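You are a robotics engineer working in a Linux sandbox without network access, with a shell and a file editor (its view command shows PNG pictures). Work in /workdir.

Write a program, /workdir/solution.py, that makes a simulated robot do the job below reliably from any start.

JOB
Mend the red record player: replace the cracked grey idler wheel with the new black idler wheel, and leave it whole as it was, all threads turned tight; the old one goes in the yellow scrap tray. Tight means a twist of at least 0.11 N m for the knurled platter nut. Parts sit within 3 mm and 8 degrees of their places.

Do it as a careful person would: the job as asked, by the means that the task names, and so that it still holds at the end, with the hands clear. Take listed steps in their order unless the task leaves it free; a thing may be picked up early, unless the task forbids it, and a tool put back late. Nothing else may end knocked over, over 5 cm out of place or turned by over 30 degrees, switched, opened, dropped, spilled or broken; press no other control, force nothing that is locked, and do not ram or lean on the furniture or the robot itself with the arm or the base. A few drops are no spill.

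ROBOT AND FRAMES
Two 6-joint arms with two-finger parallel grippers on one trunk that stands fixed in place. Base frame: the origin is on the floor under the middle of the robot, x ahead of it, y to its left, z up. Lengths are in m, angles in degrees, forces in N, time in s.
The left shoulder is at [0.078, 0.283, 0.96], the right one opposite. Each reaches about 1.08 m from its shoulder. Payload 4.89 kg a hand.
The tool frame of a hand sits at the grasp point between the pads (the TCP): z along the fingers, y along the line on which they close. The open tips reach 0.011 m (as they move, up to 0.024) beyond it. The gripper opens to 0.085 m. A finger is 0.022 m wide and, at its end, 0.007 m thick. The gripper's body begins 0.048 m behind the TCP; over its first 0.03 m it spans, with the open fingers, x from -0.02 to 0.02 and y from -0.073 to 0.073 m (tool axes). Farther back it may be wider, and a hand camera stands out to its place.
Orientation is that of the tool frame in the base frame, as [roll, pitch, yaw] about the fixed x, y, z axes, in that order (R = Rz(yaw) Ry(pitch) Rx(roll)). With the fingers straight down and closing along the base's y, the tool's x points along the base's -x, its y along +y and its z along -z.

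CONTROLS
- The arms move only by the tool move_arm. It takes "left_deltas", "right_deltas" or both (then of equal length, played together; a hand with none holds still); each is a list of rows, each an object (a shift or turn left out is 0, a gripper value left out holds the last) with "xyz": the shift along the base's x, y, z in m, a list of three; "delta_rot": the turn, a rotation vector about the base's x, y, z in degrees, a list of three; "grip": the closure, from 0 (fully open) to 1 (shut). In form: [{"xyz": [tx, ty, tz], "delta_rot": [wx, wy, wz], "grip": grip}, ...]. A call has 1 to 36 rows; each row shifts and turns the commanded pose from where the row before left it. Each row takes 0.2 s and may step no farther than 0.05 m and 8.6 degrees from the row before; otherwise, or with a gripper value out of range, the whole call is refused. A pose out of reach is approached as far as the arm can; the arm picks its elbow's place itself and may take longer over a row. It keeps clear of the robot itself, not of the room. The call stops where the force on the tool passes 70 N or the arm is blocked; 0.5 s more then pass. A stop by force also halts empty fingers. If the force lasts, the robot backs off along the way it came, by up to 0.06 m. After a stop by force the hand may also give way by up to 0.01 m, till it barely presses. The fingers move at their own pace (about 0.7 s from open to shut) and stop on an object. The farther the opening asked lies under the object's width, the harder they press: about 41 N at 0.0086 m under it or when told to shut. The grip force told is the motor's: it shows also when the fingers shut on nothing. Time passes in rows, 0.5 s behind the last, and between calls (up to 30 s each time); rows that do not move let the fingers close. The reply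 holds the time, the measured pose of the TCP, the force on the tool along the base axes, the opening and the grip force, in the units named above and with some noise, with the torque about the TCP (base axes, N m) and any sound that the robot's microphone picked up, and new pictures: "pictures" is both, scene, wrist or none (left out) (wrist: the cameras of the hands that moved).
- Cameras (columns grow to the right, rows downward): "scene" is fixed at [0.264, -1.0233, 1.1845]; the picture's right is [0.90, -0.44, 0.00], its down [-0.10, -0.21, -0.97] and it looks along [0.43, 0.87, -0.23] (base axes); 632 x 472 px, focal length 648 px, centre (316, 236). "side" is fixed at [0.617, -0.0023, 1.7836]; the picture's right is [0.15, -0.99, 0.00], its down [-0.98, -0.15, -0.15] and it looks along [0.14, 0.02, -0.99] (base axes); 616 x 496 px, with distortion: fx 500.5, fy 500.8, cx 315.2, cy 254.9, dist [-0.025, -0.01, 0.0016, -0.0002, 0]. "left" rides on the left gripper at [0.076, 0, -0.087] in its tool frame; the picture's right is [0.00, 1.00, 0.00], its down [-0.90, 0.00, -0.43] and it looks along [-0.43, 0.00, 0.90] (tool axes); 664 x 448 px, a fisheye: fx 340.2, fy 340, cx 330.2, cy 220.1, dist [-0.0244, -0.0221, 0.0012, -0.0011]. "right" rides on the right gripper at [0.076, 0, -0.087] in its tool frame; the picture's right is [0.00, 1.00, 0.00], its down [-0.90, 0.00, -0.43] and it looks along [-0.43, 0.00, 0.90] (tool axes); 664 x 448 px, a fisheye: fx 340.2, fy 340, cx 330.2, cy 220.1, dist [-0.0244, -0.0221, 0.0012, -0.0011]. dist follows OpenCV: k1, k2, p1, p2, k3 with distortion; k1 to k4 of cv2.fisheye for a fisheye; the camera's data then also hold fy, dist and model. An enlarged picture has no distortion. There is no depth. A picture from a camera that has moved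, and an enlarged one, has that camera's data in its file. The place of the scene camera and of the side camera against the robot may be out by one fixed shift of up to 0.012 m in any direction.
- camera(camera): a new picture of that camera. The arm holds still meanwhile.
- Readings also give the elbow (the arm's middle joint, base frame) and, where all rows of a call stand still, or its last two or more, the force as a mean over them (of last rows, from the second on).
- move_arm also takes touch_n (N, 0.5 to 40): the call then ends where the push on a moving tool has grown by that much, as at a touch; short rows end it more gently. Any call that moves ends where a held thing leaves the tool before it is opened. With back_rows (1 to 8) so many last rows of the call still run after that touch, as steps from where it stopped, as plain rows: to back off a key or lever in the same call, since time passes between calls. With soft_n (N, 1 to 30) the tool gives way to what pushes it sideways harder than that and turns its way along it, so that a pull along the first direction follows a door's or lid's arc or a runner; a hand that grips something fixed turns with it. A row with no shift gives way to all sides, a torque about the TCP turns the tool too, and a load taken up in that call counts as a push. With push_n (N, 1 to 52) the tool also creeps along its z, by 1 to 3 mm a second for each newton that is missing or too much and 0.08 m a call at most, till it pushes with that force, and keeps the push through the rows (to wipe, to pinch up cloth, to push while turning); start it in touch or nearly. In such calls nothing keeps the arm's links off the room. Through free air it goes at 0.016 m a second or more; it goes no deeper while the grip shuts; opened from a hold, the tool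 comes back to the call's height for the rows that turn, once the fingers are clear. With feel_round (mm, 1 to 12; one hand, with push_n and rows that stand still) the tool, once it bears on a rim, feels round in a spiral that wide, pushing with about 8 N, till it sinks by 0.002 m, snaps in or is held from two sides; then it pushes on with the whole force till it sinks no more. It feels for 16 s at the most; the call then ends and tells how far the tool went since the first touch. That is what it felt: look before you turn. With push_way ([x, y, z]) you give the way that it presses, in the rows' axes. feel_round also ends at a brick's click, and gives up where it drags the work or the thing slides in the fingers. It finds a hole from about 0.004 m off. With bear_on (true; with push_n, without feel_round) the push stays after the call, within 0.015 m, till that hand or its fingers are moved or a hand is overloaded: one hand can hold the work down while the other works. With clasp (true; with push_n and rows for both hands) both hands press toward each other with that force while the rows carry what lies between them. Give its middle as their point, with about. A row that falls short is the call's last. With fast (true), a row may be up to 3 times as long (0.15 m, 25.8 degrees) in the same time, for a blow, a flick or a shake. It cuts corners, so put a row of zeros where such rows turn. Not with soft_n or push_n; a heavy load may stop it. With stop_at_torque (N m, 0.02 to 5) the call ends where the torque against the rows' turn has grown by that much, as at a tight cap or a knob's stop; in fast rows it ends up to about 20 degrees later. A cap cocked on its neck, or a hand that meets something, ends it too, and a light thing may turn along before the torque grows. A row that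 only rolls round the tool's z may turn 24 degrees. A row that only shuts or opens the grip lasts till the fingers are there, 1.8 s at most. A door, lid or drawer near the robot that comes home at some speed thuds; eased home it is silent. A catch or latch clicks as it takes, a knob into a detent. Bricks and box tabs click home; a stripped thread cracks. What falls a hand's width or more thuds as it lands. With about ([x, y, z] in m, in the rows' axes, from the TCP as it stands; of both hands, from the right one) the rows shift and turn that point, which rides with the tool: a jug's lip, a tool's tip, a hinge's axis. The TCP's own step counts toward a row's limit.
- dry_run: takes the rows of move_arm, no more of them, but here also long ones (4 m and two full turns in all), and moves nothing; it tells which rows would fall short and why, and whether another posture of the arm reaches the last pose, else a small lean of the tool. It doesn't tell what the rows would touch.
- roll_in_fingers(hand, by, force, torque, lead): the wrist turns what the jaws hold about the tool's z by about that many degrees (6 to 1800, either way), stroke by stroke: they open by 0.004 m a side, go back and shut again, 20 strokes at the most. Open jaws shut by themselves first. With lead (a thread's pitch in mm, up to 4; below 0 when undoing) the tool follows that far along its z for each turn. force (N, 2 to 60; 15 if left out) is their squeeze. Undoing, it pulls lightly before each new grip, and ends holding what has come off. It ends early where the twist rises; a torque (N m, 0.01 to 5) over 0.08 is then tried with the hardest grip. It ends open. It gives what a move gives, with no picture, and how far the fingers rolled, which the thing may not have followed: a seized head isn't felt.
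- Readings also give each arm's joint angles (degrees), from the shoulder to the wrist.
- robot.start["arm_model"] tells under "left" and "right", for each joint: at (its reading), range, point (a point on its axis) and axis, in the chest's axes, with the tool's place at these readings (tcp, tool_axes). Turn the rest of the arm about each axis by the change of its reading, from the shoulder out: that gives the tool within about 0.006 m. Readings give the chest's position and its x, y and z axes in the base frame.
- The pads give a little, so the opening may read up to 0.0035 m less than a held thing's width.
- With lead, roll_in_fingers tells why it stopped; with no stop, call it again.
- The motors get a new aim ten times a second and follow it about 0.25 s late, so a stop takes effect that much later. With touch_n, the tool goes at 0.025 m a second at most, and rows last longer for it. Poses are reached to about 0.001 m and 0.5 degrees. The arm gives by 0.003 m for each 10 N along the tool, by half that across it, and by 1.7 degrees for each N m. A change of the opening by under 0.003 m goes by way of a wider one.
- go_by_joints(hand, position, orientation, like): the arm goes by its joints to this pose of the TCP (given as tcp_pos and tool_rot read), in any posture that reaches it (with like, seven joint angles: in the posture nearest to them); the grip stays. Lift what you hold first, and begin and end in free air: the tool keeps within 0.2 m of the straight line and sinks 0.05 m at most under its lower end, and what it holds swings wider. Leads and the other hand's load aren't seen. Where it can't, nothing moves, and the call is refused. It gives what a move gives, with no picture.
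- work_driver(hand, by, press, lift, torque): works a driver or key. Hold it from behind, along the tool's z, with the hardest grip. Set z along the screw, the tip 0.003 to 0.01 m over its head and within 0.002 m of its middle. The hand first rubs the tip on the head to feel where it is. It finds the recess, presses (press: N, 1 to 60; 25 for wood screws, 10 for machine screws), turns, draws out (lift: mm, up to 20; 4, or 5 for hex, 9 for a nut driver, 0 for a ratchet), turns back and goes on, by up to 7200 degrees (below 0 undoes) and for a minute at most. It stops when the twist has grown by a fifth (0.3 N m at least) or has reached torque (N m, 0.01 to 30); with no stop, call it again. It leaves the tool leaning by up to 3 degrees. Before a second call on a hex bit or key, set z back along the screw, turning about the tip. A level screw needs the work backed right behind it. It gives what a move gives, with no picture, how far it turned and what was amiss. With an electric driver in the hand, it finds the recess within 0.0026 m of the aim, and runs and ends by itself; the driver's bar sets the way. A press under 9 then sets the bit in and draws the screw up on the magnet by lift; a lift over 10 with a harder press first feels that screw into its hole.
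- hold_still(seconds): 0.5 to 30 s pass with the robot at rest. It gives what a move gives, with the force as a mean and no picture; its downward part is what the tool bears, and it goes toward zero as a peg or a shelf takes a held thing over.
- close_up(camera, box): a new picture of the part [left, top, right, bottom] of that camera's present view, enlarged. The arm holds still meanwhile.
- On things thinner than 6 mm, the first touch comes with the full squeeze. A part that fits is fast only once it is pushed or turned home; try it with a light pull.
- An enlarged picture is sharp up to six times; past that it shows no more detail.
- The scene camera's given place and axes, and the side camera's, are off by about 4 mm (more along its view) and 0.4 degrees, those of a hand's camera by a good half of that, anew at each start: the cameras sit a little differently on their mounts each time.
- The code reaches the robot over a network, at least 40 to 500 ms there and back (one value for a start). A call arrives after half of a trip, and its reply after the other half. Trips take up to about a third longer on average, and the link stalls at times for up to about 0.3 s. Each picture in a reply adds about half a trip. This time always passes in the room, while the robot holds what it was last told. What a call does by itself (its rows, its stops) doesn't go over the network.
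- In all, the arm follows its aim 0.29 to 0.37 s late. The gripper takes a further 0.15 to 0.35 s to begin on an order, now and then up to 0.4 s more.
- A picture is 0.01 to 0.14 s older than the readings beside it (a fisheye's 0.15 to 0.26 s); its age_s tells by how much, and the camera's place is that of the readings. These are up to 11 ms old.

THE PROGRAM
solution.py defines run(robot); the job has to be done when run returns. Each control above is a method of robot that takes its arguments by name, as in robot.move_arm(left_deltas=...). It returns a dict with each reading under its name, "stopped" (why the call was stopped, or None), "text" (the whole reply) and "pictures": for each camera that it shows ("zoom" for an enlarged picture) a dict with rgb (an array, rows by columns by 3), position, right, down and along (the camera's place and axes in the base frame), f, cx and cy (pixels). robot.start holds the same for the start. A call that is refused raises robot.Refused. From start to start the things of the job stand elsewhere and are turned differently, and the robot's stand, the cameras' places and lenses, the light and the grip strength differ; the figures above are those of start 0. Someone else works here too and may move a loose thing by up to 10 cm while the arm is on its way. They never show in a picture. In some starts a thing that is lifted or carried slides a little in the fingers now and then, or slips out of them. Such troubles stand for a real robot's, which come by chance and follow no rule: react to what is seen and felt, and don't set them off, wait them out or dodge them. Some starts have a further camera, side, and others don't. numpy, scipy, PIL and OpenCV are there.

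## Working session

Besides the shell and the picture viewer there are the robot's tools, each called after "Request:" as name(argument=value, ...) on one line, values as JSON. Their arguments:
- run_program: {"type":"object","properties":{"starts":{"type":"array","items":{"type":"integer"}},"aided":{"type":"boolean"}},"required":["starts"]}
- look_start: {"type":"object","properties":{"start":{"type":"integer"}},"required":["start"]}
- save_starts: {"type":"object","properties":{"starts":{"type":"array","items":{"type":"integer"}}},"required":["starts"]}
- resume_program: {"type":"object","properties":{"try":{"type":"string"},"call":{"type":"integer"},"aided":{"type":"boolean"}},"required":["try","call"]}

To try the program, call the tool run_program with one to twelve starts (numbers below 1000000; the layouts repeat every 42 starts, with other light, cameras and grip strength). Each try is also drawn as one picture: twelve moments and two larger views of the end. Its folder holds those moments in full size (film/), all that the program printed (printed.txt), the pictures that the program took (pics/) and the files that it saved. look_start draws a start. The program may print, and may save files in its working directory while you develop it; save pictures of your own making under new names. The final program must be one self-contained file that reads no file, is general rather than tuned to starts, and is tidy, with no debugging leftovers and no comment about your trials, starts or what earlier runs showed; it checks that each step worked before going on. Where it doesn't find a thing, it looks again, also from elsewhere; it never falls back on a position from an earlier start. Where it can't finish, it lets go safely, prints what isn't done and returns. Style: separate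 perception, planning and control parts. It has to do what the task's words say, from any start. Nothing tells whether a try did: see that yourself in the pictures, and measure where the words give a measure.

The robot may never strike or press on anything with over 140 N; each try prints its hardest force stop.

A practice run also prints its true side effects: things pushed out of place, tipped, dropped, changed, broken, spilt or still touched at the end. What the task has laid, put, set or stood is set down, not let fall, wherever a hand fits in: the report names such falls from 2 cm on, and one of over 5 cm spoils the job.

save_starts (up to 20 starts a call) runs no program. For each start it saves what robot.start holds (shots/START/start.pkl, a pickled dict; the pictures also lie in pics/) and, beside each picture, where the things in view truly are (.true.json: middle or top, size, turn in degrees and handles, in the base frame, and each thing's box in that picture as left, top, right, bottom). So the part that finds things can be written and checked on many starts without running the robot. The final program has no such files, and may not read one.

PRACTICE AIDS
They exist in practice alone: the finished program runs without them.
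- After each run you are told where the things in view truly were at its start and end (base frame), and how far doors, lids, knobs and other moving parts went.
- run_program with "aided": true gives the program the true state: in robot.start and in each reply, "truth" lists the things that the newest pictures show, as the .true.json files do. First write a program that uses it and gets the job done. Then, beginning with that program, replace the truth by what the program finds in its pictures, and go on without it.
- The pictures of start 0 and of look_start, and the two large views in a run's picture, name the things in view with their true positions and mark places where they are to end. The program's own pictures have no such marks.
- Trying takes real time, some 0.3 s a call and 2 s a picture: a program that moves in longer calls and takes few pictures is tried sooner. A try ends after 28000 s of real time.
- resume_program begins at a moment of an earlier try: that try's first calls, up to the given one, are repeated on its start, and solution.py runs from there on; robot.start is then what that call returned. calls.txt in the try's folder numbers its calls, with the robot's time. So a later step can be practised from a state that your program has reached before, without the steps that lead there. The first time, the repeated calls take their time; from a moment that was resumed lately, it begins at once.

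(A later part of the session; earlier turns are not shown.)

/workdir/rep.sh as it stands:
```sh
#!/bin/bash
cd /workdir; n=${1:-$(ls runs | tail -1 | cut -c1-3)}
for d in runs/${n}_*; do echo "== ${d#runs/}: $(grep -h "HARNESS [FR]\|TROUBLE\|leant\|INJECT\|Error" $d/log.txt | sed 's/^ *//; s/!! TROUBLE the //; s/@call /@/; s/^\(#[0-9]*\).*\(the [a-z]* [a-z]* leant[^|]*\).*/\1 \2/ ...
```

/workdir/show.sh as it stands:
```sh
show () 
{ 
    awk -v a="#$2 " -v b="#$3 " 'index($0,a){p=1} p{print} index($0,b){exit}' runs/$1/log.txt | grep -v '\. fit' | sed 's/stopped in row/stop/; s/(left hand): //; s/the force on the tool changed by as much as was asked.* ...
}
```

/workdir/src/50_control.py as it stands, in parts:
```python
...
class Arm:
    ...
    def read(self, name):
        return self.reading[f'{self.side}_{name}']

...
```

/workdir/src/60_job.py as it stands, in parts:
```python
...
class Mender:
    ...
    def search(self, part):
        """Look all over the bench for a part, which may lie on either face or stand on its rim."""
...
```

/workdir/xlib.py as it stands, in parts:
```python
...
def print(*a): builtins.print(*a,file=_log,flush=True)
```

Request:
run_program(starts=[2028,2029,2030,2031,2032,2033,2034,2035,2036,2037,2038,2039], aided=true)

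```text
start 2028: the program ran to its end; ended at 2030 s after 879 calls; force stops 0; side effects: player nut on the floor; picture: runs/044_start2028/film.png
truly, at the start (base frame, m): red record player middle [0.797, 0.117, 0.78], turned -72.0 degrees; black idler wheel middle [0.928, -0.092, 0.734], turned 10.0 degrees; record platter middle [0.787, 0.147, 0.802], turned -72.0 degrees; knurled platter nut middle [0.787, 0.147, 0.828], turned -72.0 degrees; player scrap top [0.704, -0.202, 0.734], turned -64.0 degrees; yellow scrap tray middle [0.704, -0.202, 0.744], turned -64.0 degrees
truly, at the end (base frame, m): red record player middle [0.797, 0.116, 0.78], turned -72.0 degrees; black idler wheel middle [0.798, -0.095, 0.734], turned 12.0 degrees; record platter middle [0.787, 0.147, 0.802], turned -72.0 degrees; knurled platter nut middle [0.44, -0.063, 0.006], turned 174.0 degrees; player scrap top [0.704, -0.202, 0.734], turned -64.0 degrees; yellow scrap tray middle [0.704, -0.202, 0.744], turned -64.0 degrees
Stopped: the platter nut is not where it was. Not done: take off the platter nut; take off the platter; take off the idler cap; lay the grey idler wheel in the scrap tray; put on the black idler wheel; press on the idler cap; push; put on the platter; start the platter nut on its thread; turn the platter nut tight.

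start 2029: the program ran to its end; ended at 507 s after 228 calls; force stops 0; side effects: none; picture: runs/044_start2029/film.png
truly, at the start (base frame, m): red record player middle [0.829, 0.147, 0.78], turned -44.0 degrees; black idler wheel middle [0.998, -0.153, 0.734], turned -66.0 degrees; record platter middle [0.806, 0.169, 0.802], turned -44.0 degrees; knurled platter nut middle [0.806, 0.169, 0.828], turned -44.0 degrees; player scrap top [0.738, -0.171, 0.734], turned -113.0 degrees; yellow scrap tray middle [0.738, -0.171, 0.744], turned -113.0 degrees
truly, at the end (base frame, m): red record player middle [0.848, 0.133, 0.78], turned -42.0 degrees; black idler wheel middle [0.827, 0.096, 0.787], turned -56.0 degrees; record platter middle [0.824, 0.154, 0.802], turned -42.0 degrees; white idler cap middle [0.827, 0.096, 0.797], turned -40.0 degrees; knurled platter nut middle [0.824, 0.154, 0.828], turned 105.0 degrees; cracked grey idler wheel middle [0.74, -0.172, 0.738], turned -132.0 degrees; player scrap top [0.738, -0.171, 0.734], turned -113.0 degrees; yellow scrap tray middle [0.738, -0.171, 0.744], turned -113.0 degrees

start 2030: the program ran to its end; ended at 659 s after 272 calls; force stops 0; side effects: none; picture: runs/044_start2030/film.png
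truly, at the start (base frame, m): red record player middle [0.841, 0.204, 0.78], turned -62.0 degrees; black idler wheel middle [0.857, -0.056, 0.743], turned 129.0 degrees; record platter middle [0.826, 0.233, 0.802], turned -62.0 degrees; knurled platter nut middle [0.826, 0.233, 0.828], turned -62.0 degrees; player scrap top [0.695, -0.067, 0.734], turned -97.0 degrees; yellow scrap tray middle [0.695, -0.067, 0.744], turned -97.0 degrees
truly, at the end (base frame, m): red record player middle [0.854, 0.211, 0.78], turned -61.0 degrees; black idler wheel middle [0.822, 0.183, 0.787], turned 171.0 degrees; record platter middle [0.839, 0.239, 0.802], turned -58.0 degrees; white idler cap middle [0.822, 0.183, 0.797], turned -34.0 degrees; knurled platter nut middle [0.838, 0.239, 0.828], turned -37.0 degrees; cracked grey idler wheel middle [0.695, -0.07, 0.738], turned -128.0 degrees; player scrap top [0.694, -0.067, 0.734], turned -97.0 degrees

start 2031: the program ran to its end; ended at 977 s after 546 calls; force stops 0; side effects: none; picture: runs/044_start2031/film.png
truly, at the start (base frame, m): red record player middle [0.871, 0.155, 0.78], turned -121.0 degrees; black idler wheel middle [0.948, -0.126, 0.743], turned 60.0 degrees; record platter middle [0.887, 0.182, 0.802], turned -121.0 degrees; knurled platter nut middle [0.887, 0.182, 0.828], turned -121.0 degrees; player scrap top [0.765, -0.189, 0.734], turned -102.0 degrees; yellow scrap tray middle [0.765, -0.189, 0.744], turned -102.0 degrees
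truly, at the end (base frame, m): red record player middle [0.882, 0.149, 0.78], turned -121.0 degrees; black idler wheel middle [0.842, 0.162, 0.787], turned 77.0 degrees; record platter middle [0.899, 0.176, 0.802], turned -120.0 degrees; white idler cap middle [0.842, 0.162, 0.797], turned -120.0 degrees; knurled platter nut middle [0.899, 0.176, 0.828], turned 19.0 degrees; cracked grey idler wheel middle [0.769, -0.192, 0.738], turned -132.0 degrees; player scrap top [0.765, -0.189, 0.734], turned -102.0 degrees; yellow scrap tray middle [0.765, -0.189, 0.744], turned -102.0 degrees

start 2032: the program ran to its end; ended at 632 s after 244 calls; force stops 0; side effects: none; picture: runs/044_start2032/film.png
truly, at the start (base frame, m): red record player middle [0.841, 0.184, 0.78], turned -119.0 degrees; black idler wheel middle [1.006, -0.066, 0.734], turned 141.0 degrees; record platter middle [0.857, 0.212, 0.802], turned -119.0 degrees; knurled platter nut middle [0.857, 0.212, 0.828], turned -119.0 degrees; player scrap top [0.749, -0.146, 0.734], turned -94.0 degrees; yellow scrap tray middle [0.749, -0.146, 0.744], turned -94.0 degrees
truly, at the end (base frame, m): red record player middle [0.85, 0.179, 0.78], turned -121.0 degrees; black idler wheel middle [0.809, 0.193, 0.787], turned 146.0 degrees; record platter middle [0.867, 0.206, 0.802], turned -119.0 degrees; white idler cap middle [0.81, 0.192, 0.797], turned -120.0 degrees; knurled platter nut middle [0.867, 0.206, 0.828], turned 35.0 degrees; cracked grey idler wheel middle [0.753, -0.149, 0.738], turned -137.0 degrees; player scrap top [0.749, -0.146, 0.734], turned -94.0 degrees; yellow scrap tray middle [0.749, -0.146, 0.744], turned -94.0 degrees

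start 2033: the program ran to its end; ended at 663 s after 251 calls; force stops 0; side effects: none; picture: runs/044_start2033/film.png
truly, at the start (base frame, m): red record player middle [0.854, 0.136, 0.78], turned -90.0 degrees; black idler wheel middle [0.94, -0.119, 0.743], turned 89.0 degrees; record platter middle [0.854, 0.168, 0.802], turned -90.0 degrees; knurled platter nut middle [0.854, 0.168, 0.828], turned -90.0 degrees; player scrap top [0.758, -0.15, 0.734], turned -84.0 degrees; yellow scrap tray middle [0.758, -0.15, 0.744], turned -84.0 degrees
truly, at the end (base frame, m): red record player middle [0.867, 0.134, 0.78], turned -92.0 degrees; black idler wheel middle [0.825, 0.126, 0.787], turned 93.0 degrees; record platter middle [0.867, 0.166, 0.802], turned -91.0 degrees; white idler cap middle [0.825, 0.126, 0.797], turned -92.0 degrees; knurled platter nut middle [0.868, 0.166, 0.828], turned 52.0 degrees; cracked grey idler wheel middle [0.761, -0.154, 0.738], turned -130.0 degrees; player scrap top [0.758, -0.15, 0.734], turned -84.0 degrees; yellow scrap tray middle [0.758, -0.15, 0.744], turned -84.0 degrees

start 2034: the program ran to its end; ended at 615 s after 246 calls; force stops 0; side effects: none; picture: runs/044_start2034/film.png
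truly, at the start (base frame, m): red record player middle [0.869, 0.094, 0.78], turned -96.0 degrees; black idler wheel middle [1.04, -0.162, 0.734], turned 163.0 degrees; record platter middle [0.872, 0.126, 0.802], turned -96.0 degrees; knurled platter nut middle [0.872, 0.126, 0.828], turned -96.0 degrees; player scrap top [0.772, -0.241, 0.734], turned -102.0 degrees; yellow scrap tray middle [0.772, -0.241, 0.744], turned -102.0 degrees
truly, at the end (base frame, m): red record player middle [0.87, 0.103, 0.78], turned -97.0 degrees; black idler wheel middle [0.827, 0.099, 0.787], turned 170.0 degrees; record platter middle [0.874, 0.135, 0.802], turned -95.0 degrees; white idler cap middle [0.828, 0.099, 0.797], turned -95.0 degrees; knurled platter nut middle [0.874, 0.135, 0.828], turned 34.0 degrees; cracked grey idler wheel middle [0.778, -0.248, 0.738], turned -134.0 degrees; player scrap top [0.772, -0.241, 0.734], turned -102.0 degrees; yellow scrap tray middle [0.772, -0.241, 0.744], turned -102.0 degrees

start 2035: the program ran to its end; ended at 618 s after 244 calls; force stops 0; side effects: none; picture: runs/044_start2035/film.png
truly, at the start (base frame, m): red record player middle [0.845, 0.143, 0.78], turned -90.0 degrees; black idler wheel middle [0.894, -0.159, 0.743], turned -118.0 degrees; record platter middle [0.845, 0.175, 0.802], turned -90.0 degrees; knurled platter nut middle [0.845, 0.175, 0.828], turned -90.0 degrees; player scrap top [0.779, -0.222, 0.734], turned -81.0 degrees; yellow scrap tray middle [0.779, -0.222, 0.744], turned -81.0 degrees
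truly, at the end (base frame, m): red record player middle [0.844, 0.136, 0.78], turned -91.0 degrees; black idler wheel middle [0.803, 0.127, 0.787], turned -111.0 degrees; record platter middle [0.845, 0.168, 0.802], turned -91.0 degrees; white idler cap middle [0.803, 0.127, 0.797], turned 29.0 degrees; knurled platter nut middle [0.845, 0.168, 0.828], turned 19.0 degrees; cracked grey idler wheel middle [0.785, -0.226, 0.738], turned -131.0 degrees; player scrap top [0.779, -0.222, 0.734], turned -81.0 degrees; yellow scrap tray middle [0.779, -0.222, 0.744], turned -81.0 degrees

start 2036: the program ran to its end; ended at 590 s after 257 calls; force stops 0; side effects: none; picture: runs/044_start2036/film.png
truly, at the start (base frame, m): red record player middle [0.923, 0.154, 0.78], turned -88.0 degrees; black idler wheel middle [0.932, -0.186, 0.743], turned 159.0 degrees; record platter middle [0.922, 0.186, 0.802], turned -88.0 degrees; knurled platter nut middle [0.922, 0.186, 0.828], turned -88.0 degrees; player scrap top [0.788, -0.081, 0.734], turned -95.0 degrees; yellow scrap tray middle [0.788, -0.081, 0.744], turned -95.0 degrees
truly, at the end (base frame, m): red record player middle [0.934, 0.154, 0.78], turned -90.0 degrees; black idler wheel middle [0.893, 0.145, 0.787], turned 162.0 degrees; record platter middle [0.934, 0.186, 0.802], turned -88.0 degrees; white idler cap middle [0.893, 0.144, 0.797], turned -90.0 degrees; knurled platter nut middle [0.934, 0.186, 0.828], turned 53.0 degrees; cracked grey idler wheel middle [0.79, -0.083, 0.738], turned -125.0 degrees; player scrap top [0.788, -0.081, 0.734], turned -95.0 degrees

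start 2037: the program ran to its end; ended at 511 s after 207 calls; force stops 0; side effects: player scrap was pushed out of place; picture: runs/044_start2037/film.png
truly, at the start (base frame, m): red record player middle [0.792, 0.322, 0.78], turned -110.0 degrees; black idler wheel middle [0.858, -0.052, 0.743], turned -132.0 degrees; record platter middle [0.803, 0.352, 0.802], turned -110.0 degrees; knurled platter nut middle [0.803, 0.352, 0.828], turned -110.0 degrees; player scrap top [0.714, 0.022, 0.734], turned -75.0 degrees; yellow scrap tray middle [0.714, 0.022, 0.744], turned -75.0 degrees; new spares board middle [0.899, -0.079, 0.734], turned -107.0 degrees
truly, at the end (base frame, m): red record player middle [0.802, 0.318, 0.78], turned -111.0 degrees; black idler wheel middle [0.644, 0.323, 0.734], turned -125.0 degrees; record platter middle [0.871, 0.552, 0.748], turned -109.0 degrees; white idler cap middle [0.667, 0.455, 0.735], turned -110.0 degrees; knurled platter nut middle [0.654, 0.397, 0.736], turned -127.0 degrees; cracked grey idler wheel middle [0.613, 0.048, 0.738], turned -97.0 degrees; player scrap top [0.609, 0.047, 0.734], turned -49.0 degrees
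Stopped: the black idler wheel found no level rest. Not done: put on the black idler wheel; press on the idler cap; put on the platter; start the platter nut on its thread; turn the platter nut tight.

start 2038: the program ran to its end; ended at 479 s after 224 calls; force stops 0; side effects: none; picture: runs/044_start2038/film.png
truly, at the start (base frame, m): red record player middle [0.822, 0.179, 0.78], turned -157.0 degrees; black idler wheel middle [0.89, -0.156, 0.743], turned -173.0 degrees; record platter middle [0.852, 0.191, 0.802], turned -157.0 degrees; knurled platter nut middle [0.852, 0.191, 0.828], turned -157.0 degrees; player scrap top [0.741, -0.181, 0.734], turned -98.0 degrees; yellow scrap tray middle [0.741, -0.181, 0.744], turned -98.0 degrees
truly, at the end (base frame, m): red record player middle [0.815, 0.198, 0.78], turned -159.0 degrees; black idler wheel middle [0.791, 0.233, 0.787], turned -165.0 degrees; record platter middle [0.844, 0.209, 0.802], turned -157.0 degrees; knurled platter nut middle [0.845, 0.209, 0.828], turned -8.0 degrees; cracked grey idler wheel middle [0.744, -0.183, 0.738], turned -130.0 degrees; player scrap top [0.741, -0.181, 0.734], turned -98.0 degrees; yellow scrap tray middle [0.741, -0.181, 0.744], turned -98.0 degrees

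start 2039: the program ran to its end; ended at 649 s after 269 calls; force stops 0; side effects: none; picture: runs/044_start2039/film.png
truly, at the start (base frame, m): red record player middle [0.88, 0.127, 0.78], turned -101.0 degrees; black idler wheel middle [0.992, -0.092, 0.734], turned 179.0 degrees; record platter middle [0.886, 0.158, 0.802], turned -101.0 degrees; knurled platter nut middle [0.886, 0.158, 0.828], turned -101.0 degrees; player scrap top [0.779, -0.18, 0.734], turned -67.0 degrees; yellow scrap tray middle [0.779, -0.18, 0.744], turned -67.0 degrees
truly, at the end (base frame, m): red record player middle [0.888, 0.125, 0.78], turned -100.0 degrees; black idler wheel middle [0.846, 0.123, 0.787], turned -175.0 degrees; record platter middle [0.894, 0.156, 0.802], turned -100.0 degrees; white idler cap middle [0.846, 0.123, 0.797], turned -98.0 degrees; knurled platter nut middle [0.894, 0.157, 0.828], turned 34.0 degrees; cracked grey idler wheel middle [0.785, -0.184, 0.738], turned -128.0 degrees; player scrap top [0.779, -0.18, 0.734], turned -67.0 degrees; yellow scrap tray middle [0.779, -0.18, 0.744], turned -67.0 degrees
```

```bash
cd /workdir; ./rep.sh 044 | cut -c1-900; for d in runs/044_*; do tail -1 $d/log.txt; done
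```

```text
== 044_start2028: platter nut slipped out of the fingers @78;platter nut is not where it was @154;platter nut is not in sight @225;platter nut is not where it was @297;platter nut is not in sight @368;platter nut is not where it was @440;platter nut is not in sight @514;platter nut is not where it was @586;platter nut is not in sight @658;platter nut is not where it was @730;platter nut is not in sight @801;platter nut is not where it was @876;
== 044_start2029: HARNESS F pushed before take off the platter [ 26.1 -24.5   0.1];platter is not where it was @88;
== 044_start2030: platter nut slipped out of the fingers @78;HARNESS F pushed before put on the platter [22.4 11.9 -0.1];platter does not go on @183;platter is not where it was @193;
== 044_start2031: platter slipped out of the fingers @88;platter is not in sight @146;platter is not in sight @204;platter is not in sight @263;platter is not in sight @320;platter is not in sight @376;HARNESS F pushed before take off the idler cap [ 20.2 -10.7  -0.1];black idler wheel is not seen on its seat @446;
== 044_start2032: HARNESS F pushed before lay the grey idler wheel in the scrap tray [18;black idler wheel is not seen on its seat @139;
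== 044_start2033: black idler wheel is not where it was @118;HARNESS F pushed before put on the platter [24.3  0.1  0.5];platter does not go on @176;
== 044_start2034: HARNESS F pushed before put on the black idler wheel [-0.3 19.9  9.2];black idler wheel does not go on @138;platter is not where it was @173;
== 044_start2035: HARNESS F pushed before take off the platter [  1.3 -18.7   1.4];black idler wheel is not seen on its seat @133;fingers met something beside the idler cap @155;
== 044_start2036: HARNESS F pushed before lay the grey idler wheel in the scrap tray [22;black idler wheel does not go on @140;
== 044_start2037: HARNESS F pushed before lay the grey idler wheel in the scrap tray [20;black idler wheel does not go on @136;black idler wheel found no level rest @139;black idler wheel found no level rest @142;black idler wheel found no level rest @145;black idler wheel found no level rest @148;black idler wheel found no level rest @151;black idler wheel found no level rest @154;black idler wheel found no level rest @157;black idler wheel found no level rest @160;black idler wheel found no level rest @163;black idler wheel found no level rest @166;black idler wheel found no level rest @169;black idler wheel found no level rest @172;black idler wheel found no level rest @175;black idler wheel found no level rest @178;black idler wheel found no level rest @182;black idler wheel found no level rest @185;black idler wheel found no level rest @188;black idler wheel found no level rest @191
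== 044_start2038: HARNESS F pushed before take off the idler cap [-13.2  26.5   1.8];idler cap is not where it was @99;
== 044_start2039: HARNESS F pushed before lay the grey idler wheel in the scrap tray [18;black idler wheel does not go on @142;black idler wheel slipped out of the fingers @156;idler cap is not where it was @180;
cpu 850 MB 277
cpu 15 MB 196
cpu 25 MB 196
cpu 185 MB 204
cpu 16 MB 198
cpu 19 MB 198
cpu 18 MB 196
cpu 16 MB 195
cpu 14 MB 196
cpu 12 MB 196
cpu 17 MB 196
cpu 25 MB 200
```

```bash
cd /workdir && . ./show.sh; show 044_start2037 104 146 200
```

```text
#104 t246 l 8  F[690.5 411.2 894.2] y70 t0 f [0.2, -0.5, -0.4] tz -0.02 gap 0.0  
#105 t247 l 2  F[686.  414.3 896.2] y70 t0 f [-0.3, -0.5, -1.1] tz 0.01 gap 0.0  
> scrap_old_wheel
 > take grey idler wheel
  > bring_within_reach grey idler wheel
  > pick left grey idler wheel .
   > approach left grey idler wheel .
    #106 t251 l 17  F[748.6 327.8 839.9] y-20 t0 f [-0.3, -0.5, 0.0] tz -0.01 gap 58.1  
    > look_closely left grey idler wheel P[748.9 326.9 790.8] t0.0
     #107 close_up {'camera': 'left', 'box': [248, 165, 405, 322]}
        T cracked grey idler wheel [0.76, 0.324, 0.787] [0.782, 0.791]
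     = follow_part P[758.3 324.8 791.6] t0.4
    = look_closely P[758.8 324.6 790.8] t0.0
    #108 t253 l 4  F[758.3 324.8 840.8] y-20 t0 f [0.5, -0.4, -0.8] tz -0.02 gap 58.1  
    > look_closely left grey idler wheel P[758.8 324.6 790.8] t0.0
     #109 close_up {'camera': 'left', 'box': [250, 165, 406, 321]}
        T cracked grey idler wheel [0.76, 0.324, 0.787] [0.782, 0.791]
     = follow_part P[758.3 324.9 791.6] t0.4
    = look_closely P[758.8 324.8 790.8] t0.0
    #110 t256 l 4  F[758.9 324.6 817.3] y-20 t0 f [-0.1, 0.2, -0.3] tz -0.01 gap 58.1  
    #111 t257 l 5 {'touch_n': 4.0} F[758.9 324.7 805.9] y-20 t0 f [0.6, -0.1, 0.2] tz -0.03 gap 58.1  
   = approach P[758.8 324.8 790.8] t0.0
   #112 t260 l 2  F[759.  324.6 805.9] y-20 t0 f [0.5, -0.7, 0.9] tz -0.02 gap 43.9  
  = pick P[758.8 324.8 790.8] t0.0
 > look_at left [716.8  22.8 744. ] 0.21
  #113 t264 l 20  F[746.6   5.7 862.6] y-31 t0 f [1.1, 0.5, -0.1] tz -0.02 gap 43.9  
  #114 camera {'camera': 'left'}
 = look_at .
 = find_tray L[715.2  21.4 743.8] y-75.3
 > set_down left F[715.4  21.2 757.9] y-31 t0
  #115 t267 l 8  F[716.   20.  769.3] y-31 t0 f [0.8, -0.1, -0.7] tz 0.01 gap 43.9  
  #116 t270 l 12 {'touch_n': 3.0} F[716.9  21.4 757.9] y-31 t0 f [0.8, 0.3, -0.2] tz 0.0 gap 43.9 stop 10 F  
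  #117 t272 l 1  F[716.8  21.4 757.9] y-32 t0 f [0.6, -0.4, -0.3] tz -0.02 gap 58.2  
  #118 t273 l 2  F[716.5  22.1 793.6] y-31 t0 f [0.2, 0.3, 0.8] tz 0.02 gap 58.2  
 > look_at left [715.2  21.4 743.8] 0.24
  #119 t275 l 8  F[740.4   5.3 891.5] y-31 t0 f [0.1, 0.1, -0.3] tz 0.0 gap 84.9  
  #120 camera {'camera': 'left'}
 = look_at .
 = find_tray L[715.   21.6 743.8] y-76.0
 > look_closely left grey idler wheel P[716.7  21.6 742.8] t0.0 f59
  #121 close_up {'camera': 'left', 'box': [280, 86, 382, 188]}
     T cracked grey idler wheel [0.717, 0.021, 0.738] [0.734, 0.743]
  = follow_part P[716.9  21.3 743. ] t0.3
 = look_closely P[716.9  21.3 742.8] t0.0
> put_on black idler wheel
 > take black idler wheel
  > bring_within_reach black idler wheel
  > pick left black idler wheel .
   > approach left black idler wheel .
    #122 t278 l 8  F[798.5 -70.2 788.1] y-20 t0 f [-0.7, 0.4, 0.0] tz 0.0 gap 58.0  
    > look_closely left black idler wheel P[798.5 -71.  738.8] t0.0 f115
     #123 close_up {'camera': 'left', 'box': [248, 165, 404, 322]}
        T black idler wheel [0.798, -0.071, 0.734] [0.73, 0.739]
     = follow_part P[797.  -69.7 739.1] t0.3
    = look_closely P[797.2 -69.8 738.8] t0.0
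    #124 t280 l 4  F[797.4 -70.9 766. ] y-20 t0 f [-0.5, 0.2, -0.6] tz 0.01 gap 58.0  
    #125 t282 l 5 {'touch_n': 4.0} F[796.8 -70.2 753.3] y-20 t0 f [-0.7, 0.3, 0.6] tz -0.01 gap 58.0  
   = approach P[797.2 -69.8 738.8] t0.0
   #126 t284 l 2  F[796.9 -70.2 753.6] y-20 t0 f [0.7, 0.5, -0.1] tz -0.01 gap 43.6  
  = pick P[797.2 -69.8 738.8] t0.0
 > lower_onto_post -19.81 0.0035
  #127 t290 l 26  F[749.9 329.3 832.6] y-20 t0 f [0.2, -0.2, -0.7] tz 0.0 gap 43.6  
  > check_hold left
   #128 close_up {'camera': 'left', 'box': [236, 197, 418, 379]}
      T black idler wheel [0.751, 0.329, 0.814] [0.809, 0.818]
   = find_held_part P[750.1 329.7 818.2] t0.2
  #129 t292 l 2  F[749.7 327.7 824.9] y-20 t0 f [-0.4, 0.4, -0.6] tz 0.01 gap 43.6  
  #130 t294 l 18 {'touch_n': 4.0} F[749.8 327.9 821.9] y-20 t0 f [-0.3, -0.3, -0.1] tz -0.02 gap 43.6 stop 5 F c 
  #131 t296 l 16 {'touch_n': 4.0} F[749.8 327.8 821.9] y-20 t0 f [0.3, -0.7, 1.2] tz -0.04 gap 43.6 stop 3 F c 
  #132 t313 l 5 {'push_n': 10.0, 'feel_round': 4.0} F[750.  328.7 819.5] y-23 t0 f [-1.1, 3.8, 7.4] tz 0.0 gap 43.6  the left tool went since the first touch: [0.0004, 0.0009, -0.0024]
  #133 t314 l 15 {'touch_n': 4.0} F[749.6 328.2 818.6] y-23 t0 f [0.2, 0.3, 0.7] tz -0.01 gap 43.6 stop 3 F c 
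  #134 t316 l 14 {'touch_n': 4.0} F[749.1 326.7 817.8] y-23 t0 f [-1.7, -0.6, 0.8] tz 0.02 gap 43.6 stop 4 F c 
  #135 t317 l 14 {'touch_n': 4.0} F[749.2 326.8 817.8] y-23 t0 f [-0.2, 0.4, 0.7] tz 0.01 gap 43.6 stop 3 F c 
  #136 t326 l 5 {'push_n': 10.0, 'feel_round': 4.0} F[744.7 325.9 813.3] y-24 t0 f [-1.6, -0.2, 1.6] tz -0.02 gap 43.5 stop 5 it sank and bears again, or is held from two sides; the comm the left tool
  !! TROUBLE the black idler wheel does not go on @call 136
> recover
 > free_hands
  #137 t329 l 13 {'touch_n': 12.0} F[746.  326.8 837.6] y-24 t0 f [-0.1, 0.8, -1.0] tz -0.03 gap 43.5  
  > park left
   > set_down left F[677.9 155.6 753.1] y-20 t0
    #138 t333 l 17  F[677.  155.8 765.4] y-20 t0 f [-0.6, 0.4, 0.0] tz 0.0 gap 43.5  
    #139 t334 l 12 {'touch_n': 3.0} F[677.  155.8 765. ] y-20 t0 f [0.3, -0.1, -0.5] tz -0.01 gap 43.5 stop 2 F c 
    !! TROUBLE the black idler wheel found no level rest @call 139
> recover
 > free_hands
  #140 t338 l 13 {'touch_n': 12.0} F[678.  156.  790.7] y-20 t0 f [-0.5, 0.3, -0.1] tz 0.02 gap 43.5  
  > park left
   > set_down left F[797.9 107.6 753.1] y-20 t0
    #141 t341 l 9  F[797.1 107.5 765. ] y-20 t0 f [-0.4, -1.1, 1.5] tz 0.02 gap 43.5  
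    #142 t342 l 12 {'touch_n': 3.0} F[797.3 107.9 764.7] y-20 t0 f [-0.8, -0.4, -0.1] tz -0.01 gap 43.5 stop 3 F c 
    !! TROUBLE the black idler wheel found no level rest @call 142
> recover
 > free_hands
  #143 t345 l 13 {'touch_n': 12.0} F[798.1 108.  790.3] y-20 t0 f [0.1, -0.1, 0.1] tz 0.01 gap 43.5  
  > park left
   > set_down left F[821.9  35.6 753.1] y-20 t0
    #144 t348 l 8  F[821.7  35.5 765.2] y-20 t0 f [0.0, 0.4, -1.1] tz -0.03 gap 43.5  
    #145 t349 l 12 {'touch_n': 3.0} F[822.   35.7 764.4] y-20 t0 f [0.9, 0.1, -0.2] tz 0.04 gap 43.5 stop 3 F c 
    !! TROUBLE the black idler wheel found no level rest @call 145
> recover
 > free_hands
  #146 t353 l 13 {'touch_n': 12.0} F[823.1  36.3 789. ] y-20 t0 f [0.2, -0.8, -0.3] tz -0.01 gap 43.5  
```

View /workdir/runs/044_start2037/film.png

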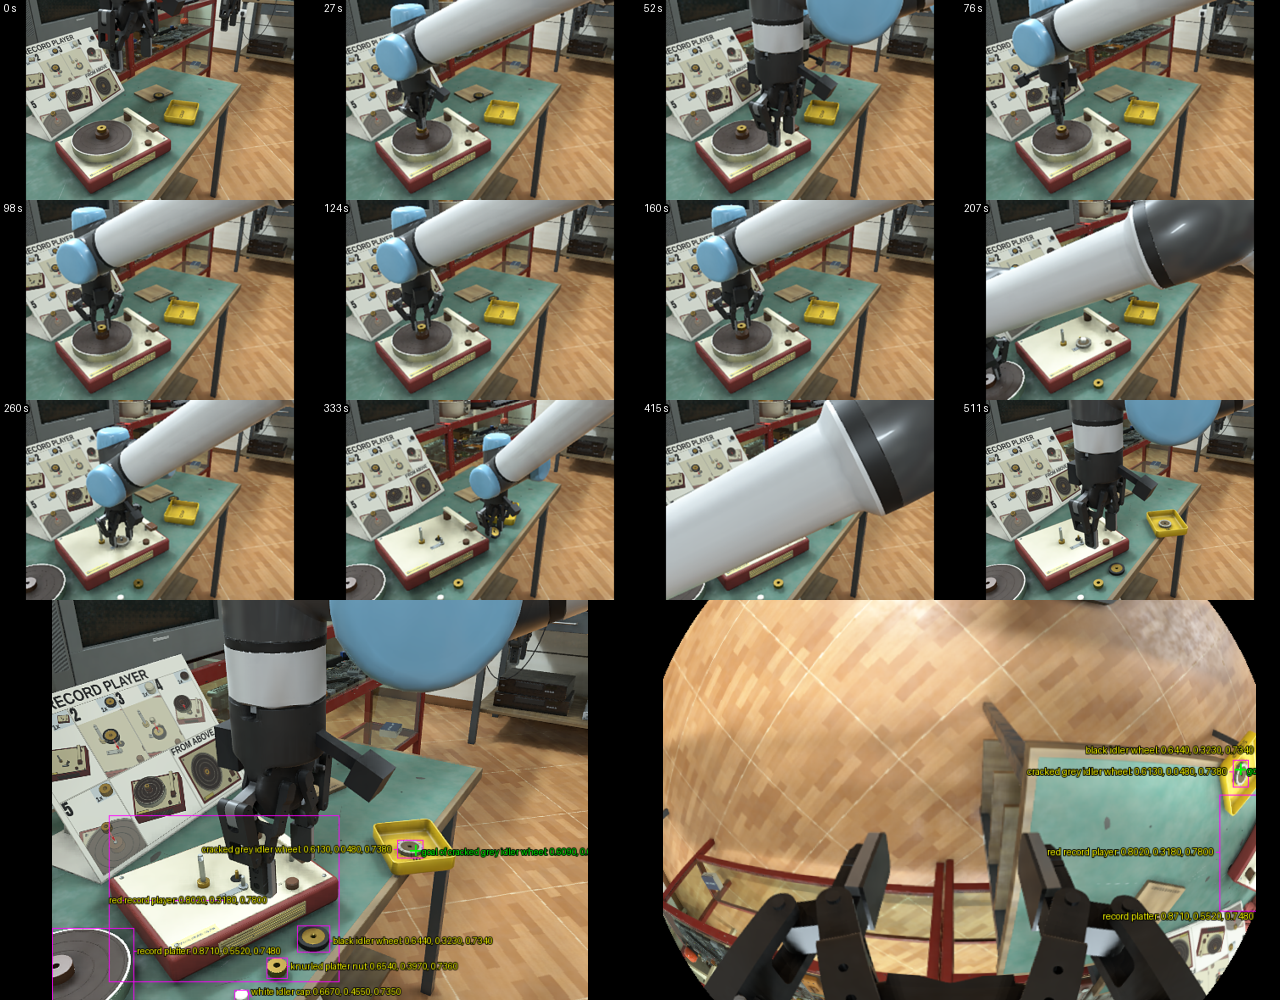

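```bash
cd /workdir && . ./show.sh; show 044_start2031 84 112 210; echo ......; grep -n "recognise_part P" runs/044_start2031/log.txt; show 044_start2031 376 400 210
```

```text
    #84 t185 l 4  F[886.4 184.1 848.1] y-30 t0 f [0.1, -0.4, -0.3] tz -0.05 gap 52.0  
    #85 t187 l 7 {'touch_n': 4.0} F[887.2 184.3 832.2] y-30 t0 f [-0.6, 0.5, 0.1] tz 0.01 gap 52.0  
   = approach P[886.8 183.7 820.7] t0.0
   #86 t189 l 2  F[886.7 183.2 832.6] y-30 t0 f [-0.6, -3.8, -0.6] tz 0.0 gap 37.9  
   > note_post platter P[886.8 183.7 820.7] t0.0
   #87 t193 l 14 {'touch_n': 25.0} F[887.2 183.9 884.8] y-30 t0 f [-0.2, 0.1, -3.5] tz -0.03 gap 37.9  
  = pick P[886.8 183.7 820.7] t0.0
 > park left
  > set_down left F[942.1 395.9 778.6] y-30 t0
   #88 t195 l 18  F[915.1 292.2 890. ] y-30 t0 f [-0.3, 0.6, -0.3] tz 0.01 gap 0.0 stop 9 the held thing left the tool
   !! TROUBLE the platter slipped out of the fingers @call 88
> recover
 > free_hands
  #89 t197 l 1  F[914.2 290.1 890. ] y-30 t0 f [-0.4, 0.5, 0.5] tz 0.02 gap 13.8  
 > follow_player
  > look_at left [886.9 183.7 729.7] 0.3
   #90 t199 l 8  F[902.3 177.4 936.4] y-16 t0 f [0.2, 0.1, 0.5] tz 0.02 gap 85.2  
   #91 camera {'camera': 'left'}
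  = look_at .
  = find_player_again None
  > look_at left [950.  200.  729.7] 0.3
   #92 t205 l 7  F[931.6 203.5 936.6] y-14 t10 f [0.0, 0.2, -0.2] tz 0.05 gap 85.2  
   #93 camera {'camera': 'left'}
  = look_at .
  = find_player_again None
  > look_at left [720.  200.  729.7] 0.3
   #94 t211 l 10  F[735.9 194.4 937.1] y-18 t0 f [0.1, 0.3, -0.9] tz -0.04 gap 85.2  
   #95 camera {'camera': 'left'}
  = look_at .
  = find_player_again L[886.7 185.2 834.7] y-120.1
  > note_player L[886.7 185.2 834.7] y-120.1
> take_off platter
 > take platter
  > bring_within_reach platter
   > search platter
    > look_at left [914.9 292.3 729.7] 0.3
     #96 t218 l 10  F[931.1 288.6 937.2] y-8 t0 f [-0.1, -0.9, -0.8] tz -0.02 gap 85.2  
     #97 camera {'camera': 'left'}
    = look_at .
    > identify left . platter [0.7712, 0.8177] []
     = spot_candidates [P[899.4 194.7 817.7] t0.0, P[906.9 109.2 817.7] t0.0, P[1071.9  170.7  817.7] t0.0]
     #98 close_up {'camera': 'left', 'box': [135, 117, 232, 215]}
        T record platter [0.891, 0.197, 0.841] [0.768, 0.913]
     = recognise_part None
     #99 close_up {'camera': 'left', 'box': [58, 156, 139, 236]}
     = recognise_part None
     #100 close_up {'camera': 'left', 'box': [189, 315, 260, 386]}
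     = recognise_part None
    #101 close_up {'camera': 'left', 'box': [166, 0, 495, 328]}
       T record platter [0.891, 0.197, 0.841] [0.768, 0.913]
    > look_at left [950.  200.  729.7] 0.3
     #102 t223 l 7  F[931.2 204.1 936.6] y-14 t10 f [-0.6, 0.3, 1.0] tz -0.02 gap 85.2  
     #103 camera {'camera': 'left'}
    = look_at .
    > identify left . platter [0.7712, 0.8177] [[., P[914.9 292.3 814.7] t0.0], [., P[899.4 194.7 817.7] t0.0], [., P[906.9 109.2 817.7] t0.0]]
     = spot_candidates [P[921.  147.5 817.7] t0.0, P[1081.5  140.   817.7] t0.0, P[951.6 112.5 771.2] t0.0]
     #104 close_up {'camera': 'left', 'box': [186, 113, 290, 218]}
     = recognise_part None
     #105 close_up {'camera': 'left', 'box': [264, 286, 336, 358]}
     = recognise_part None
     #106 close_up {'camera': 'left', 'box': [186, 142, 267, 223]}
     = recognise_part None
    > look_at left [950.  400.  729.7] 0.3
     #107 t228 l 10  F[948.9 399.5 938.2] y-1 t5 f [0.6, -0.3, -0.4] tz 0.0 gap 85.2  
     #108 camera {'camera': 'left'}
    = look_at .
    > identify left . platter [0.7712, 0.8177] [[., P[914.9 292.3 814.7] t0.0], [., P[899.4 194.7 817.7] t0.0], [., P[906.9 109.2 817.7] t0.0]]
     = spot_candidates [P[893.8 187.  817.7] t0.0, P[895.6 160.8 771.2] t0.0]
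     #109 close_up {'camera': 'left', 'box': [18, 88, 95, 166]}
        T record platter [0.891, 0.197, 0.841] [0.768, 0.913]
     = recognise_part None
     #110 close_up {'camera': 'left', 'box': [37, 85, 103, 152]}
        T record platter [0.891, 0.197, 0.841] [0.768, 0.913]
     = recognise_part None
    > look_at left [720.  200.  729.7] 0.3
     #111 t233 l 12  F[735.6 194.4 937.6] y-18 t0 f [0.2, -0.6, -0.2] tz 0.03 gap 85.2  
     #112 camera {'camera': 'left'}
......
18:  = recognise_part P[ 948.4 -125.6  743.2] t1.1
1900:     = recognise_part P[895.2 206.6 853. ] t32.6
     #376 camera {'camera': 'right'}
    = look_at .
    > identify right . platter [0.7712, 0.8177] [[., P[914.9 292.3 814.7] t0.0], [., P[899.  194.5 817.7] t0.0], [., P[906.5 106.  817.7] t0.0]]
     = spot_candidates []
    !! TROUBLE the platter is not in sight @call 376
> recover
 > free_hands
 > follow_player
  > look_at left [886.9 183.7 729.7] 0.3
   #377 t618 l 15  F[903.1 178.4 937.1] y-16 t0 f [0.4, 0.5, -0.1] tz 0.01 gap 85.2  
   #378 camera {'camera': 'left'}
  = look_at .
  = find_player_again None
  > look_at left [950.  200.  729.7] 0.3
   #379 t623 l 7  F[931.4 204.9 936.4] y-14 t10 f [-0.4, -0.2, -0.9] tz 0.04 gap 85.2  
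   #380 camera {'camera': 'left'}
  = look_at .
  = find_player_again None
  > look_at left [720.  200.  729.7] 0.3
   #381 t628 l 10  F[736.  195.  937.1] y-18 t0 f [0.1, -0.2, 0.0] tz -0.01 gap 85.2  
   #382 camera {'camera': 'left'}
  = look_at .
  = find_player_again L[886.4 185.2 834.7] y-120.1
  > note_player L[886.4 185.2 834.7] y-120.1
> take_off platter
 > take platter
  > bring_within_reach platter
   > search platter
    > look_at left [914.9 292.3 729.7] 0.3
     #383 t634 l 10  F[932.2 289.2 937.2] y-8 t0 f [1.0, 0.3, -1.1] tz 0.02 gap 85.2  
     #384 camera {'camera': 'left'}
    = look_at .
    > identify left . platter [0.7712, 0.8177] []
     = spot_candidates [P[899.8 195.2 817.7] t0.0, P[907.3 108.2 817.7] t0.0, P[1070.8  169.7  817.7] t0.0]
     #385 close_up {'camera': 'left', 'box': [134, 117, 232, 215]}
        T record platter [0.891, 0.197, 0.841] [0.768, 0.913]
     = recognise_part P[895.2 206.6 853. ] t32.6
    = identify P[895.2 206.6 853. ] t32.6
  > pick left platter .
   > approach left platter .
    #386 t639 l 11  F[899.  231.3 892.2] y-30 t33 f [-0.4, 0.3, 0.1] tz -0.03 gap 51.1  
    > look_closely left platter P[895.3 206.4 852.7] t32.6
     #387 close_up {'camera': 'left', 'box': [255, 173, 401, 319]}
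        T record platter [0.891, 0.197, 0.841] [0.768, 0.913]
     = follow_part P[894.3 209.1 856.1] t33.3
    = look_closely P[895.9 206.1 853.2] t33.3
    #388 t640 l 4  F[899.8 220.5 875.8] y-30 t33 f [0.4, -0.8, 0.7] tz -0.01 gap 51.1  
    #389 t642 l 7 {'touch_n': 4.0} F[897.5 211.8 862.1] y-30 t33 f [0.3, 0.4, 0.5] tz 0.01 gap 51.1  
   = approach P[895.9 206.1 853.2] t33.3
   #390 t644 l 2  F[897.5 211.8 863.3] y-30 t33 f [-0.5, -0.9, 4.0] tz 0.01 gap 38.1  
  = pick P[895.9 206.1 853.2] t33.3
 > park left
  > set_down left F[942.  396.  778.4] y-30 t0
   #391 t649 l 17  F[942.1 396.8 789.8] y-30 t0 f [-0.6, 0.0, -3.9] tz -0.02 gap 38.1  
   #392 t652 l 12 {'touch_n': 6.7} F[942.4 396.2 775.9] y-30 t0 f [-1.5, -0.9, -1.8] tz 0.05 gap 38.1 stop 12 F  
   #393 t653 l 1  F[942.3 396.1 775.9] y-30 t0 f [-0.1, 0.0, -0.4] tz 0.01 gap 52.7  
   #394 t654 l 2  F[942.  396.6 810.5] y-30 t0 f [0.6, 0.2, -0.3] tz -0.02 gap 52.7  
#395 t658 l 15  F[757.7 221.5 896.1] y60 t0 f [-0.2, 0.4, 0.2] tz -0.03 gap 0.0  
#396 t660 l 6  F[756.8 220.8 776.2] y60 t0 f [0.0, -0.3, 0.2] tz 0.01 gap 0.0  
#397 t665 l 20 {'touch_n': 35.0} F[778.5 210.3 775.8] y60 t0 f [-17.6, 9.8, 3.3] tz -0.01 gap 0.0  
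HARNESS F pushed before take off the idler cap [ 20.2 -10.7  -0.1]
#398 t667 l 8  F[763.  216.9 895.9] y60 t0 f [0.2, -0.3, 0.2] tz 0.0 gap 0.0  
#399 t668 l 2  F[758.3 221.5 896.2] y60 t0 f [-0.2, 0.1, 0.3] tz 0.0 gap 0.0  
> take_off idler cap
 > take idler cap
  > bring_within_reach idler cap
  > pick left idler cap .
   > approach left idler cap .
    #400 t672 l 17  F[830.6 169.4 854.3] y-30 t0 f [0.0, 0.1, -0.5] tz 0.03 gap 29.7  
```

```bash
cd /workdir && . ./show.sh; show 044_start2028 74 84 260; echo; show 044_start2030 74 90 260
```

```text
    #74 t182 l 2  F[786.8 146.8 855.7] y-144 t0 f [-1.6, 2.8, 0.5] tz 0.0 gap 24.8  
    #75 t186 l 15  F[787.3 146.7 857.4] y144 t0 f [1.0, -1.8, -1.0] tz -0.02 gap 24.8  
    #76 t189 l 6 {'touch_n': 3.0} F[786.7 146.8 862.8] y144 t0 f [0.3, -0.3, -0.2] tz 0.0 gap 24.8  
   #77 t190 l 4 {'touch_n': 25.0} F[787.4 146.1 879.4] y144 t0 f [0.4, 0.0, -0.2] tz -0.01 gap 24.8  
  = pick P[787.1 145.4 834.9] t0.0
 > park left
  > set_down left F[653.7  59.9 756.7] y18 t0
   #78 t196 l 26  F[657.5  61.4 868.2] y23 t0 f [-0.5, -0.1, -0.2] tz 0.04 gap 0.0 stop 21 the held thing left the tool: thud
   !! TROUBLE the platter nut slipped out of the fingers @call 78
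> recover
 > free_hands
  #79 t197 l 1  F[657.6  61.4 868.3] y23 t0 f [-0.3, 0.6, 0.7] tz -0.01 gap 14.1  
  #80 t199 l 2  F[657.4  62.3 887.4] y23 t0 f [-0.3, -0.5, -0.6] tz 0.02 gap 14.1  
 > follow_player
  > look_at left [787.3 145.6 729.9] 0.3
   #81 t202 l 11  F[801.9 138.3 937. ] y-20 t0 f [-0.2, -0.1, -1.3] tz 0.0 gap 85.3  
   #82 camera {'camera': 'left'}
  = look_at .
  = find_player_again L[787.6 145.4 834.9] y-71.8
  > note_player L[787.6 145.4 834.9] y-71.8
> take_off platter nut
 > take platter nut
  > bring_within_reach platter nut
   > search platter nut
    > look_at left [657.8  61.5 729.9] 0.3
     #83 t209 l 9  F[673.6  52.8 937.7] y-31 t0 f [0.2, 0.3, 0.1] tz 0.0 gap 85.3  
     #84 camera {'camera': 'left'}

    #74 t169 l 2  F[825.  232.  855.9] y-144 t0 f [0.7, -0.9, -0.8] tz -0.01 gap 25.0  
    #75 t173 l 15  F[825.1 232.8 856.7] y144 t0 f [0.6, -0.5, 0.0] tz -0.04 gap 25.0  
    #76 t175 l 6 {'touch_n': 3.0} F[824.6 232.9 862.6] y144 t0 f [0.8, -0.4, -0.5] tz -0.02 gap 25.0  
   #77 t176 l 4 {'touch_n': 25.0} F[824.2 232.2 879.5] y144 t0 f [-0.4, 0.6, -1.5] tz 0.01 gap 25.0  
  = pick P[825.1 231.7 834.8] t0.0
 > park left
  > set_down left F[689.9 156.  756.9] y27 t0
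   #78 t181 l 25  F[692.9 157.7 867.2] y29 t0 f [0.4, 0.5, -0.1] tz 0.02 gap 0.2 stop 20 the held thing left the tool: thud
   !! TROUBLE the platter nut slipped out of the fingers @call 78
> recover
 > free_hands
  #79 t183 l 1  F[693.  157.8 867.2] y29 t0 f [-0.5, -0.2, -0.8] tz 0.02 gap 14.2  
  #80 t184 l 2  F[692.7 157.7 887.7] y29 t0 f [-1.2, 0.1, 0.1] tz 0.0 gap 14.2  
 > follow_player
  > look_at left [825.1 231.7 729.8] 0.3
   #81 t187 l 11  F[841.5 226.9 938.7] y-13 t0 f [-0.2, 0.5, -1.4] tz 0.0 gap 85.2  
   #82 camera {'camera': 'left'}
  = look_at .
  = find_player_again L[824.9 231.  834.8] y-61.8
  > note_player L[824.9 231.  834.8] y-61.8
> take_off platter nut
 > take platter nut
  > bring_within_reach platter nut
   > search platter nut
    > look_at left [693.  157.8 729.8] 0.3
     #83 t193 l 9  F[710.5 150.7 935.9] y-22 t0 f [-0.5, 0.6, 0.1] tz 0.0 gap 85.2  
     #84 camera {'camera': 'left'}
    = look_at .
    > identify left . platter nut [0.7473, 0.7938, 0.8298] []
     = spot_candidates [P[700.3 122.8 747.3] t0.0, P[821.3  94.8 747.3] t0.0, P[884.3 157.7 829.8] t0.0]
     #85 close_up {'camera': 'left', 'box': [261, 128, 327, 194]}
        T knurled platter nut [0.703, 0.123, 0.736] [0.73, 0.743]
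     = recognise_part P[702.5 121.5 742.6] t3.6
    = identify P[702.5 121.5 742.6] t3.6
  > pick left platter nut .
   > approach left platter nut .
    #86 t200 l 14  F[702.2 122.8 793. ] y27 t0 f [0.5, -0.3, 1.2] tz 0.02 gap 39.6  
    > look_closely left platter nut P[702.4 121.5 742.8] t0.0
     #87 close_up {'camera': 'left', 'box': [270, 183, 387, 299]}
        T knurled platter nut [0.703, 0.123, 0.736] [0.73, 0.743]
     = follow_part P[702.5 121.8 742.5] t1.2
    = look_closely P[702.4 121.7 742.8] t0.0
    #88 t202 l 4  F[703.2 122.2 771. ] y27 t0 f [1.1, -0.2, 0.2] tz 0.03 gap 39.6  
    #89 t204 l 6 {'touch_n': 4.0} F[702.1 121.1 756.2] y27 t0 f [1.4, 0.3, -1.0] tz 0.01 gap 39.6  
   = approach P[702.4 121.7 742.8] t0.0
   #90 t206 l 2  F[702.1 121.1 756.2] y27 t0 f [-1.2, 0.5, 0.2] tz 0.0 gap 24.7  
```

```bash
cd /workdir && cat > t_land.py <<'EOF'
import glob, re, numpy as np, collections
num = r'\[\s*(-?[\d.]+)\s+(-?[\d.]+)\s+(-?[\d.]+)\s*\]'
rows = collections.defaultdict(list)
for d in sorted(glob.glob('runs/*')):
    try: L = open(d + '/log.txt').read().split('\n')
    except: continue
    for i, l in enumerate(L):
        m = re.search(r'TROUBLE the (.*) slipped out', l)
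        if not m: continue
        name = m.group(1); inj = any('INJECT' in x for x in L[i - 4:i])
        prev = [x for x in L[i - 4:i] if ' F[' in x and '#' in x]
        if not prev: continue
        at = np.array(re.search(num, prev[-1]).groups(), float)
        got = None
        for x in L[i:]:
            if x.strip().startswith('> pick') and name in x: break
        j = next((k for k in range(i, len(L)) if '= pick P' in L[k] and any('> pick' in y and name in y for y in L[max(i, k - 80):k])), None)
        if j: got = np.array(re.search(num, L[j]).groups(), float)
        rows[name].append((d[5:], 'inj' if inj else 'nat', at.round(), None if got is None else round(np.hypot(*(got - at)[:2]))))
for k, v in rows.items():
    print(k, len(v), 'natural', sum(x[1] == 'nat' for x in v))
    print('  moved:', sorted(x[3] for x in v if x[3] is not None))
    print('  lost:', [(x[0], x[1], list(map(int, x[2]))) for x in v if x[3] is None])
print(len(glob.glob('runs/*')))
EOF
python t_land.py
```

```text
grey idler wheel 16 natural 3
  moved: [11, 13, 17, 34, 39, 54, 61, 91]
  lost: [('022_start15', 'nat', [831, 169, 828]), ('024_start45', 'inj', [749, -40, 862]), ('024_start46', 'inj', [846, 94, 865]), ('024_start46', 'nat', [851, 113, 840]), ('024_start47', 'inj', [752, -147, 866]), ('024_start48', 'inj', [697, -204, 809]), ('024_start49', 'inj', [777, -58, 867]), ('024_start50', 'inj', [796, 16, 864])]
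platter 25 natural 9
  moved: [1, 1, 1, 1, 2, 11, 34, 44, 50, 50, 62, 84, 85, 88, 101]
  lost: [('022_start8', 'nat', [726, 349, 886]), ('023_start31', 'nat', [829, 141, 886]), ('024_start42', 'inj', [726, 552, 886]), ('024_start45', 'inj', [870, 408, 886]), ('024_start46', 'inj', [855, 297, 888]), ('024_start47', 'inj', [827, 257, 889]), ('024_start48', 'inj', [725, 372, 882]), ('024_start49', 'inj', [896, 354, 888]), ('024_start50', 'inj', [798, 201, 888]), ('026_start12', 'nat', [798, 366, 889])]
platter nut 29 natural 13
  moved: [1, 2, 2, 7, 10, 11, 12, 12, 18, 28, 35, 37, 40, 61, 75, 109]
  lost: [('023_start29', 'nat', [788, 151, 879]), ('023_start44', 'nat', [797, 97, 872]), ('024_start42', 'inj', [748, 277, 868]), ('024_start47', 'inj', [810, 207, 867]), ('024_start48', 'inj', [769, 138, 867]), ('024_start48', 'inj', [804, 156, 867]), ('024_start49', 'inj', [725, 296, 868]), ('024_start49', 'nat', [714, 299, 783]), ('024_start50', 'inj', [730, 97, 871]), ('024_start50', 'inj', [698, 75, 866]), ('030_start1', 'nat', [739, 351, 859]), ('030_start22', 'inj', [863, 52, 812]), ('044_start2028', 'nat', [658, 61, 868])]
black idler wheel 31 natural 4
  moved: [1, 9, 16, 22, 23, 24, 27, 31, 38, 40, 45, 53, 64, 70, 90, 98]
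  lost: [('024_start42', 'inj', [829, -224, 771]), ('024_start45', 'inj', [848, -34, 777]), ('024_start45', 'inj', [844, -37, 773]), ('024_start46', 'inj', [874, -204, 790]), ('024_start46', 'inj', [778, -30, 862]), ('024_start47', 'inj', [807, -54, 862]), ('024_start47', 'inj', [808, -60, 859]), ('024_start48', 'inj', [817, -184, 778]), ('024_start48', 'inj', [800, -114, 779]), ('024_start49', 'inj', [858, -13, 863]), ('024_start49', 'inj', [856, -13, 861]), ('024_start50', 'inj', [821, -73, 810]), ('024_start50', 'inj', [811, 91, 862]), ('030_start4', 'inj', [788, -58, 791]), ('038_start2022', 'nat', [800, 95, 832])]
idler cap 22 natural 1
  moved: [2, 3, 3, 7, 22, 36, 55, 64, 64, 67, 107, 124]
  lost: [('024_start43', 'inj', [721, 315, 834]), ('024_start46', 'inj', [752, 72, 828]), ('024_start47', 'inj', [668, 144, 814]), ('024_start47', 'inj', [677, 175, 834]), ('024_start48', 'inj', [713, 25, 828]), ('024_start48', 'inj', [712, 25, 835]), ('024_start49', 'inj', [726, 360, 813]), ('024_start49', 'inj', [725, 358, 816]), ('030_start28', 'inj', [714, 15, 864]), ('030_start31', 'inj', [682, 96, 834])]
147
```

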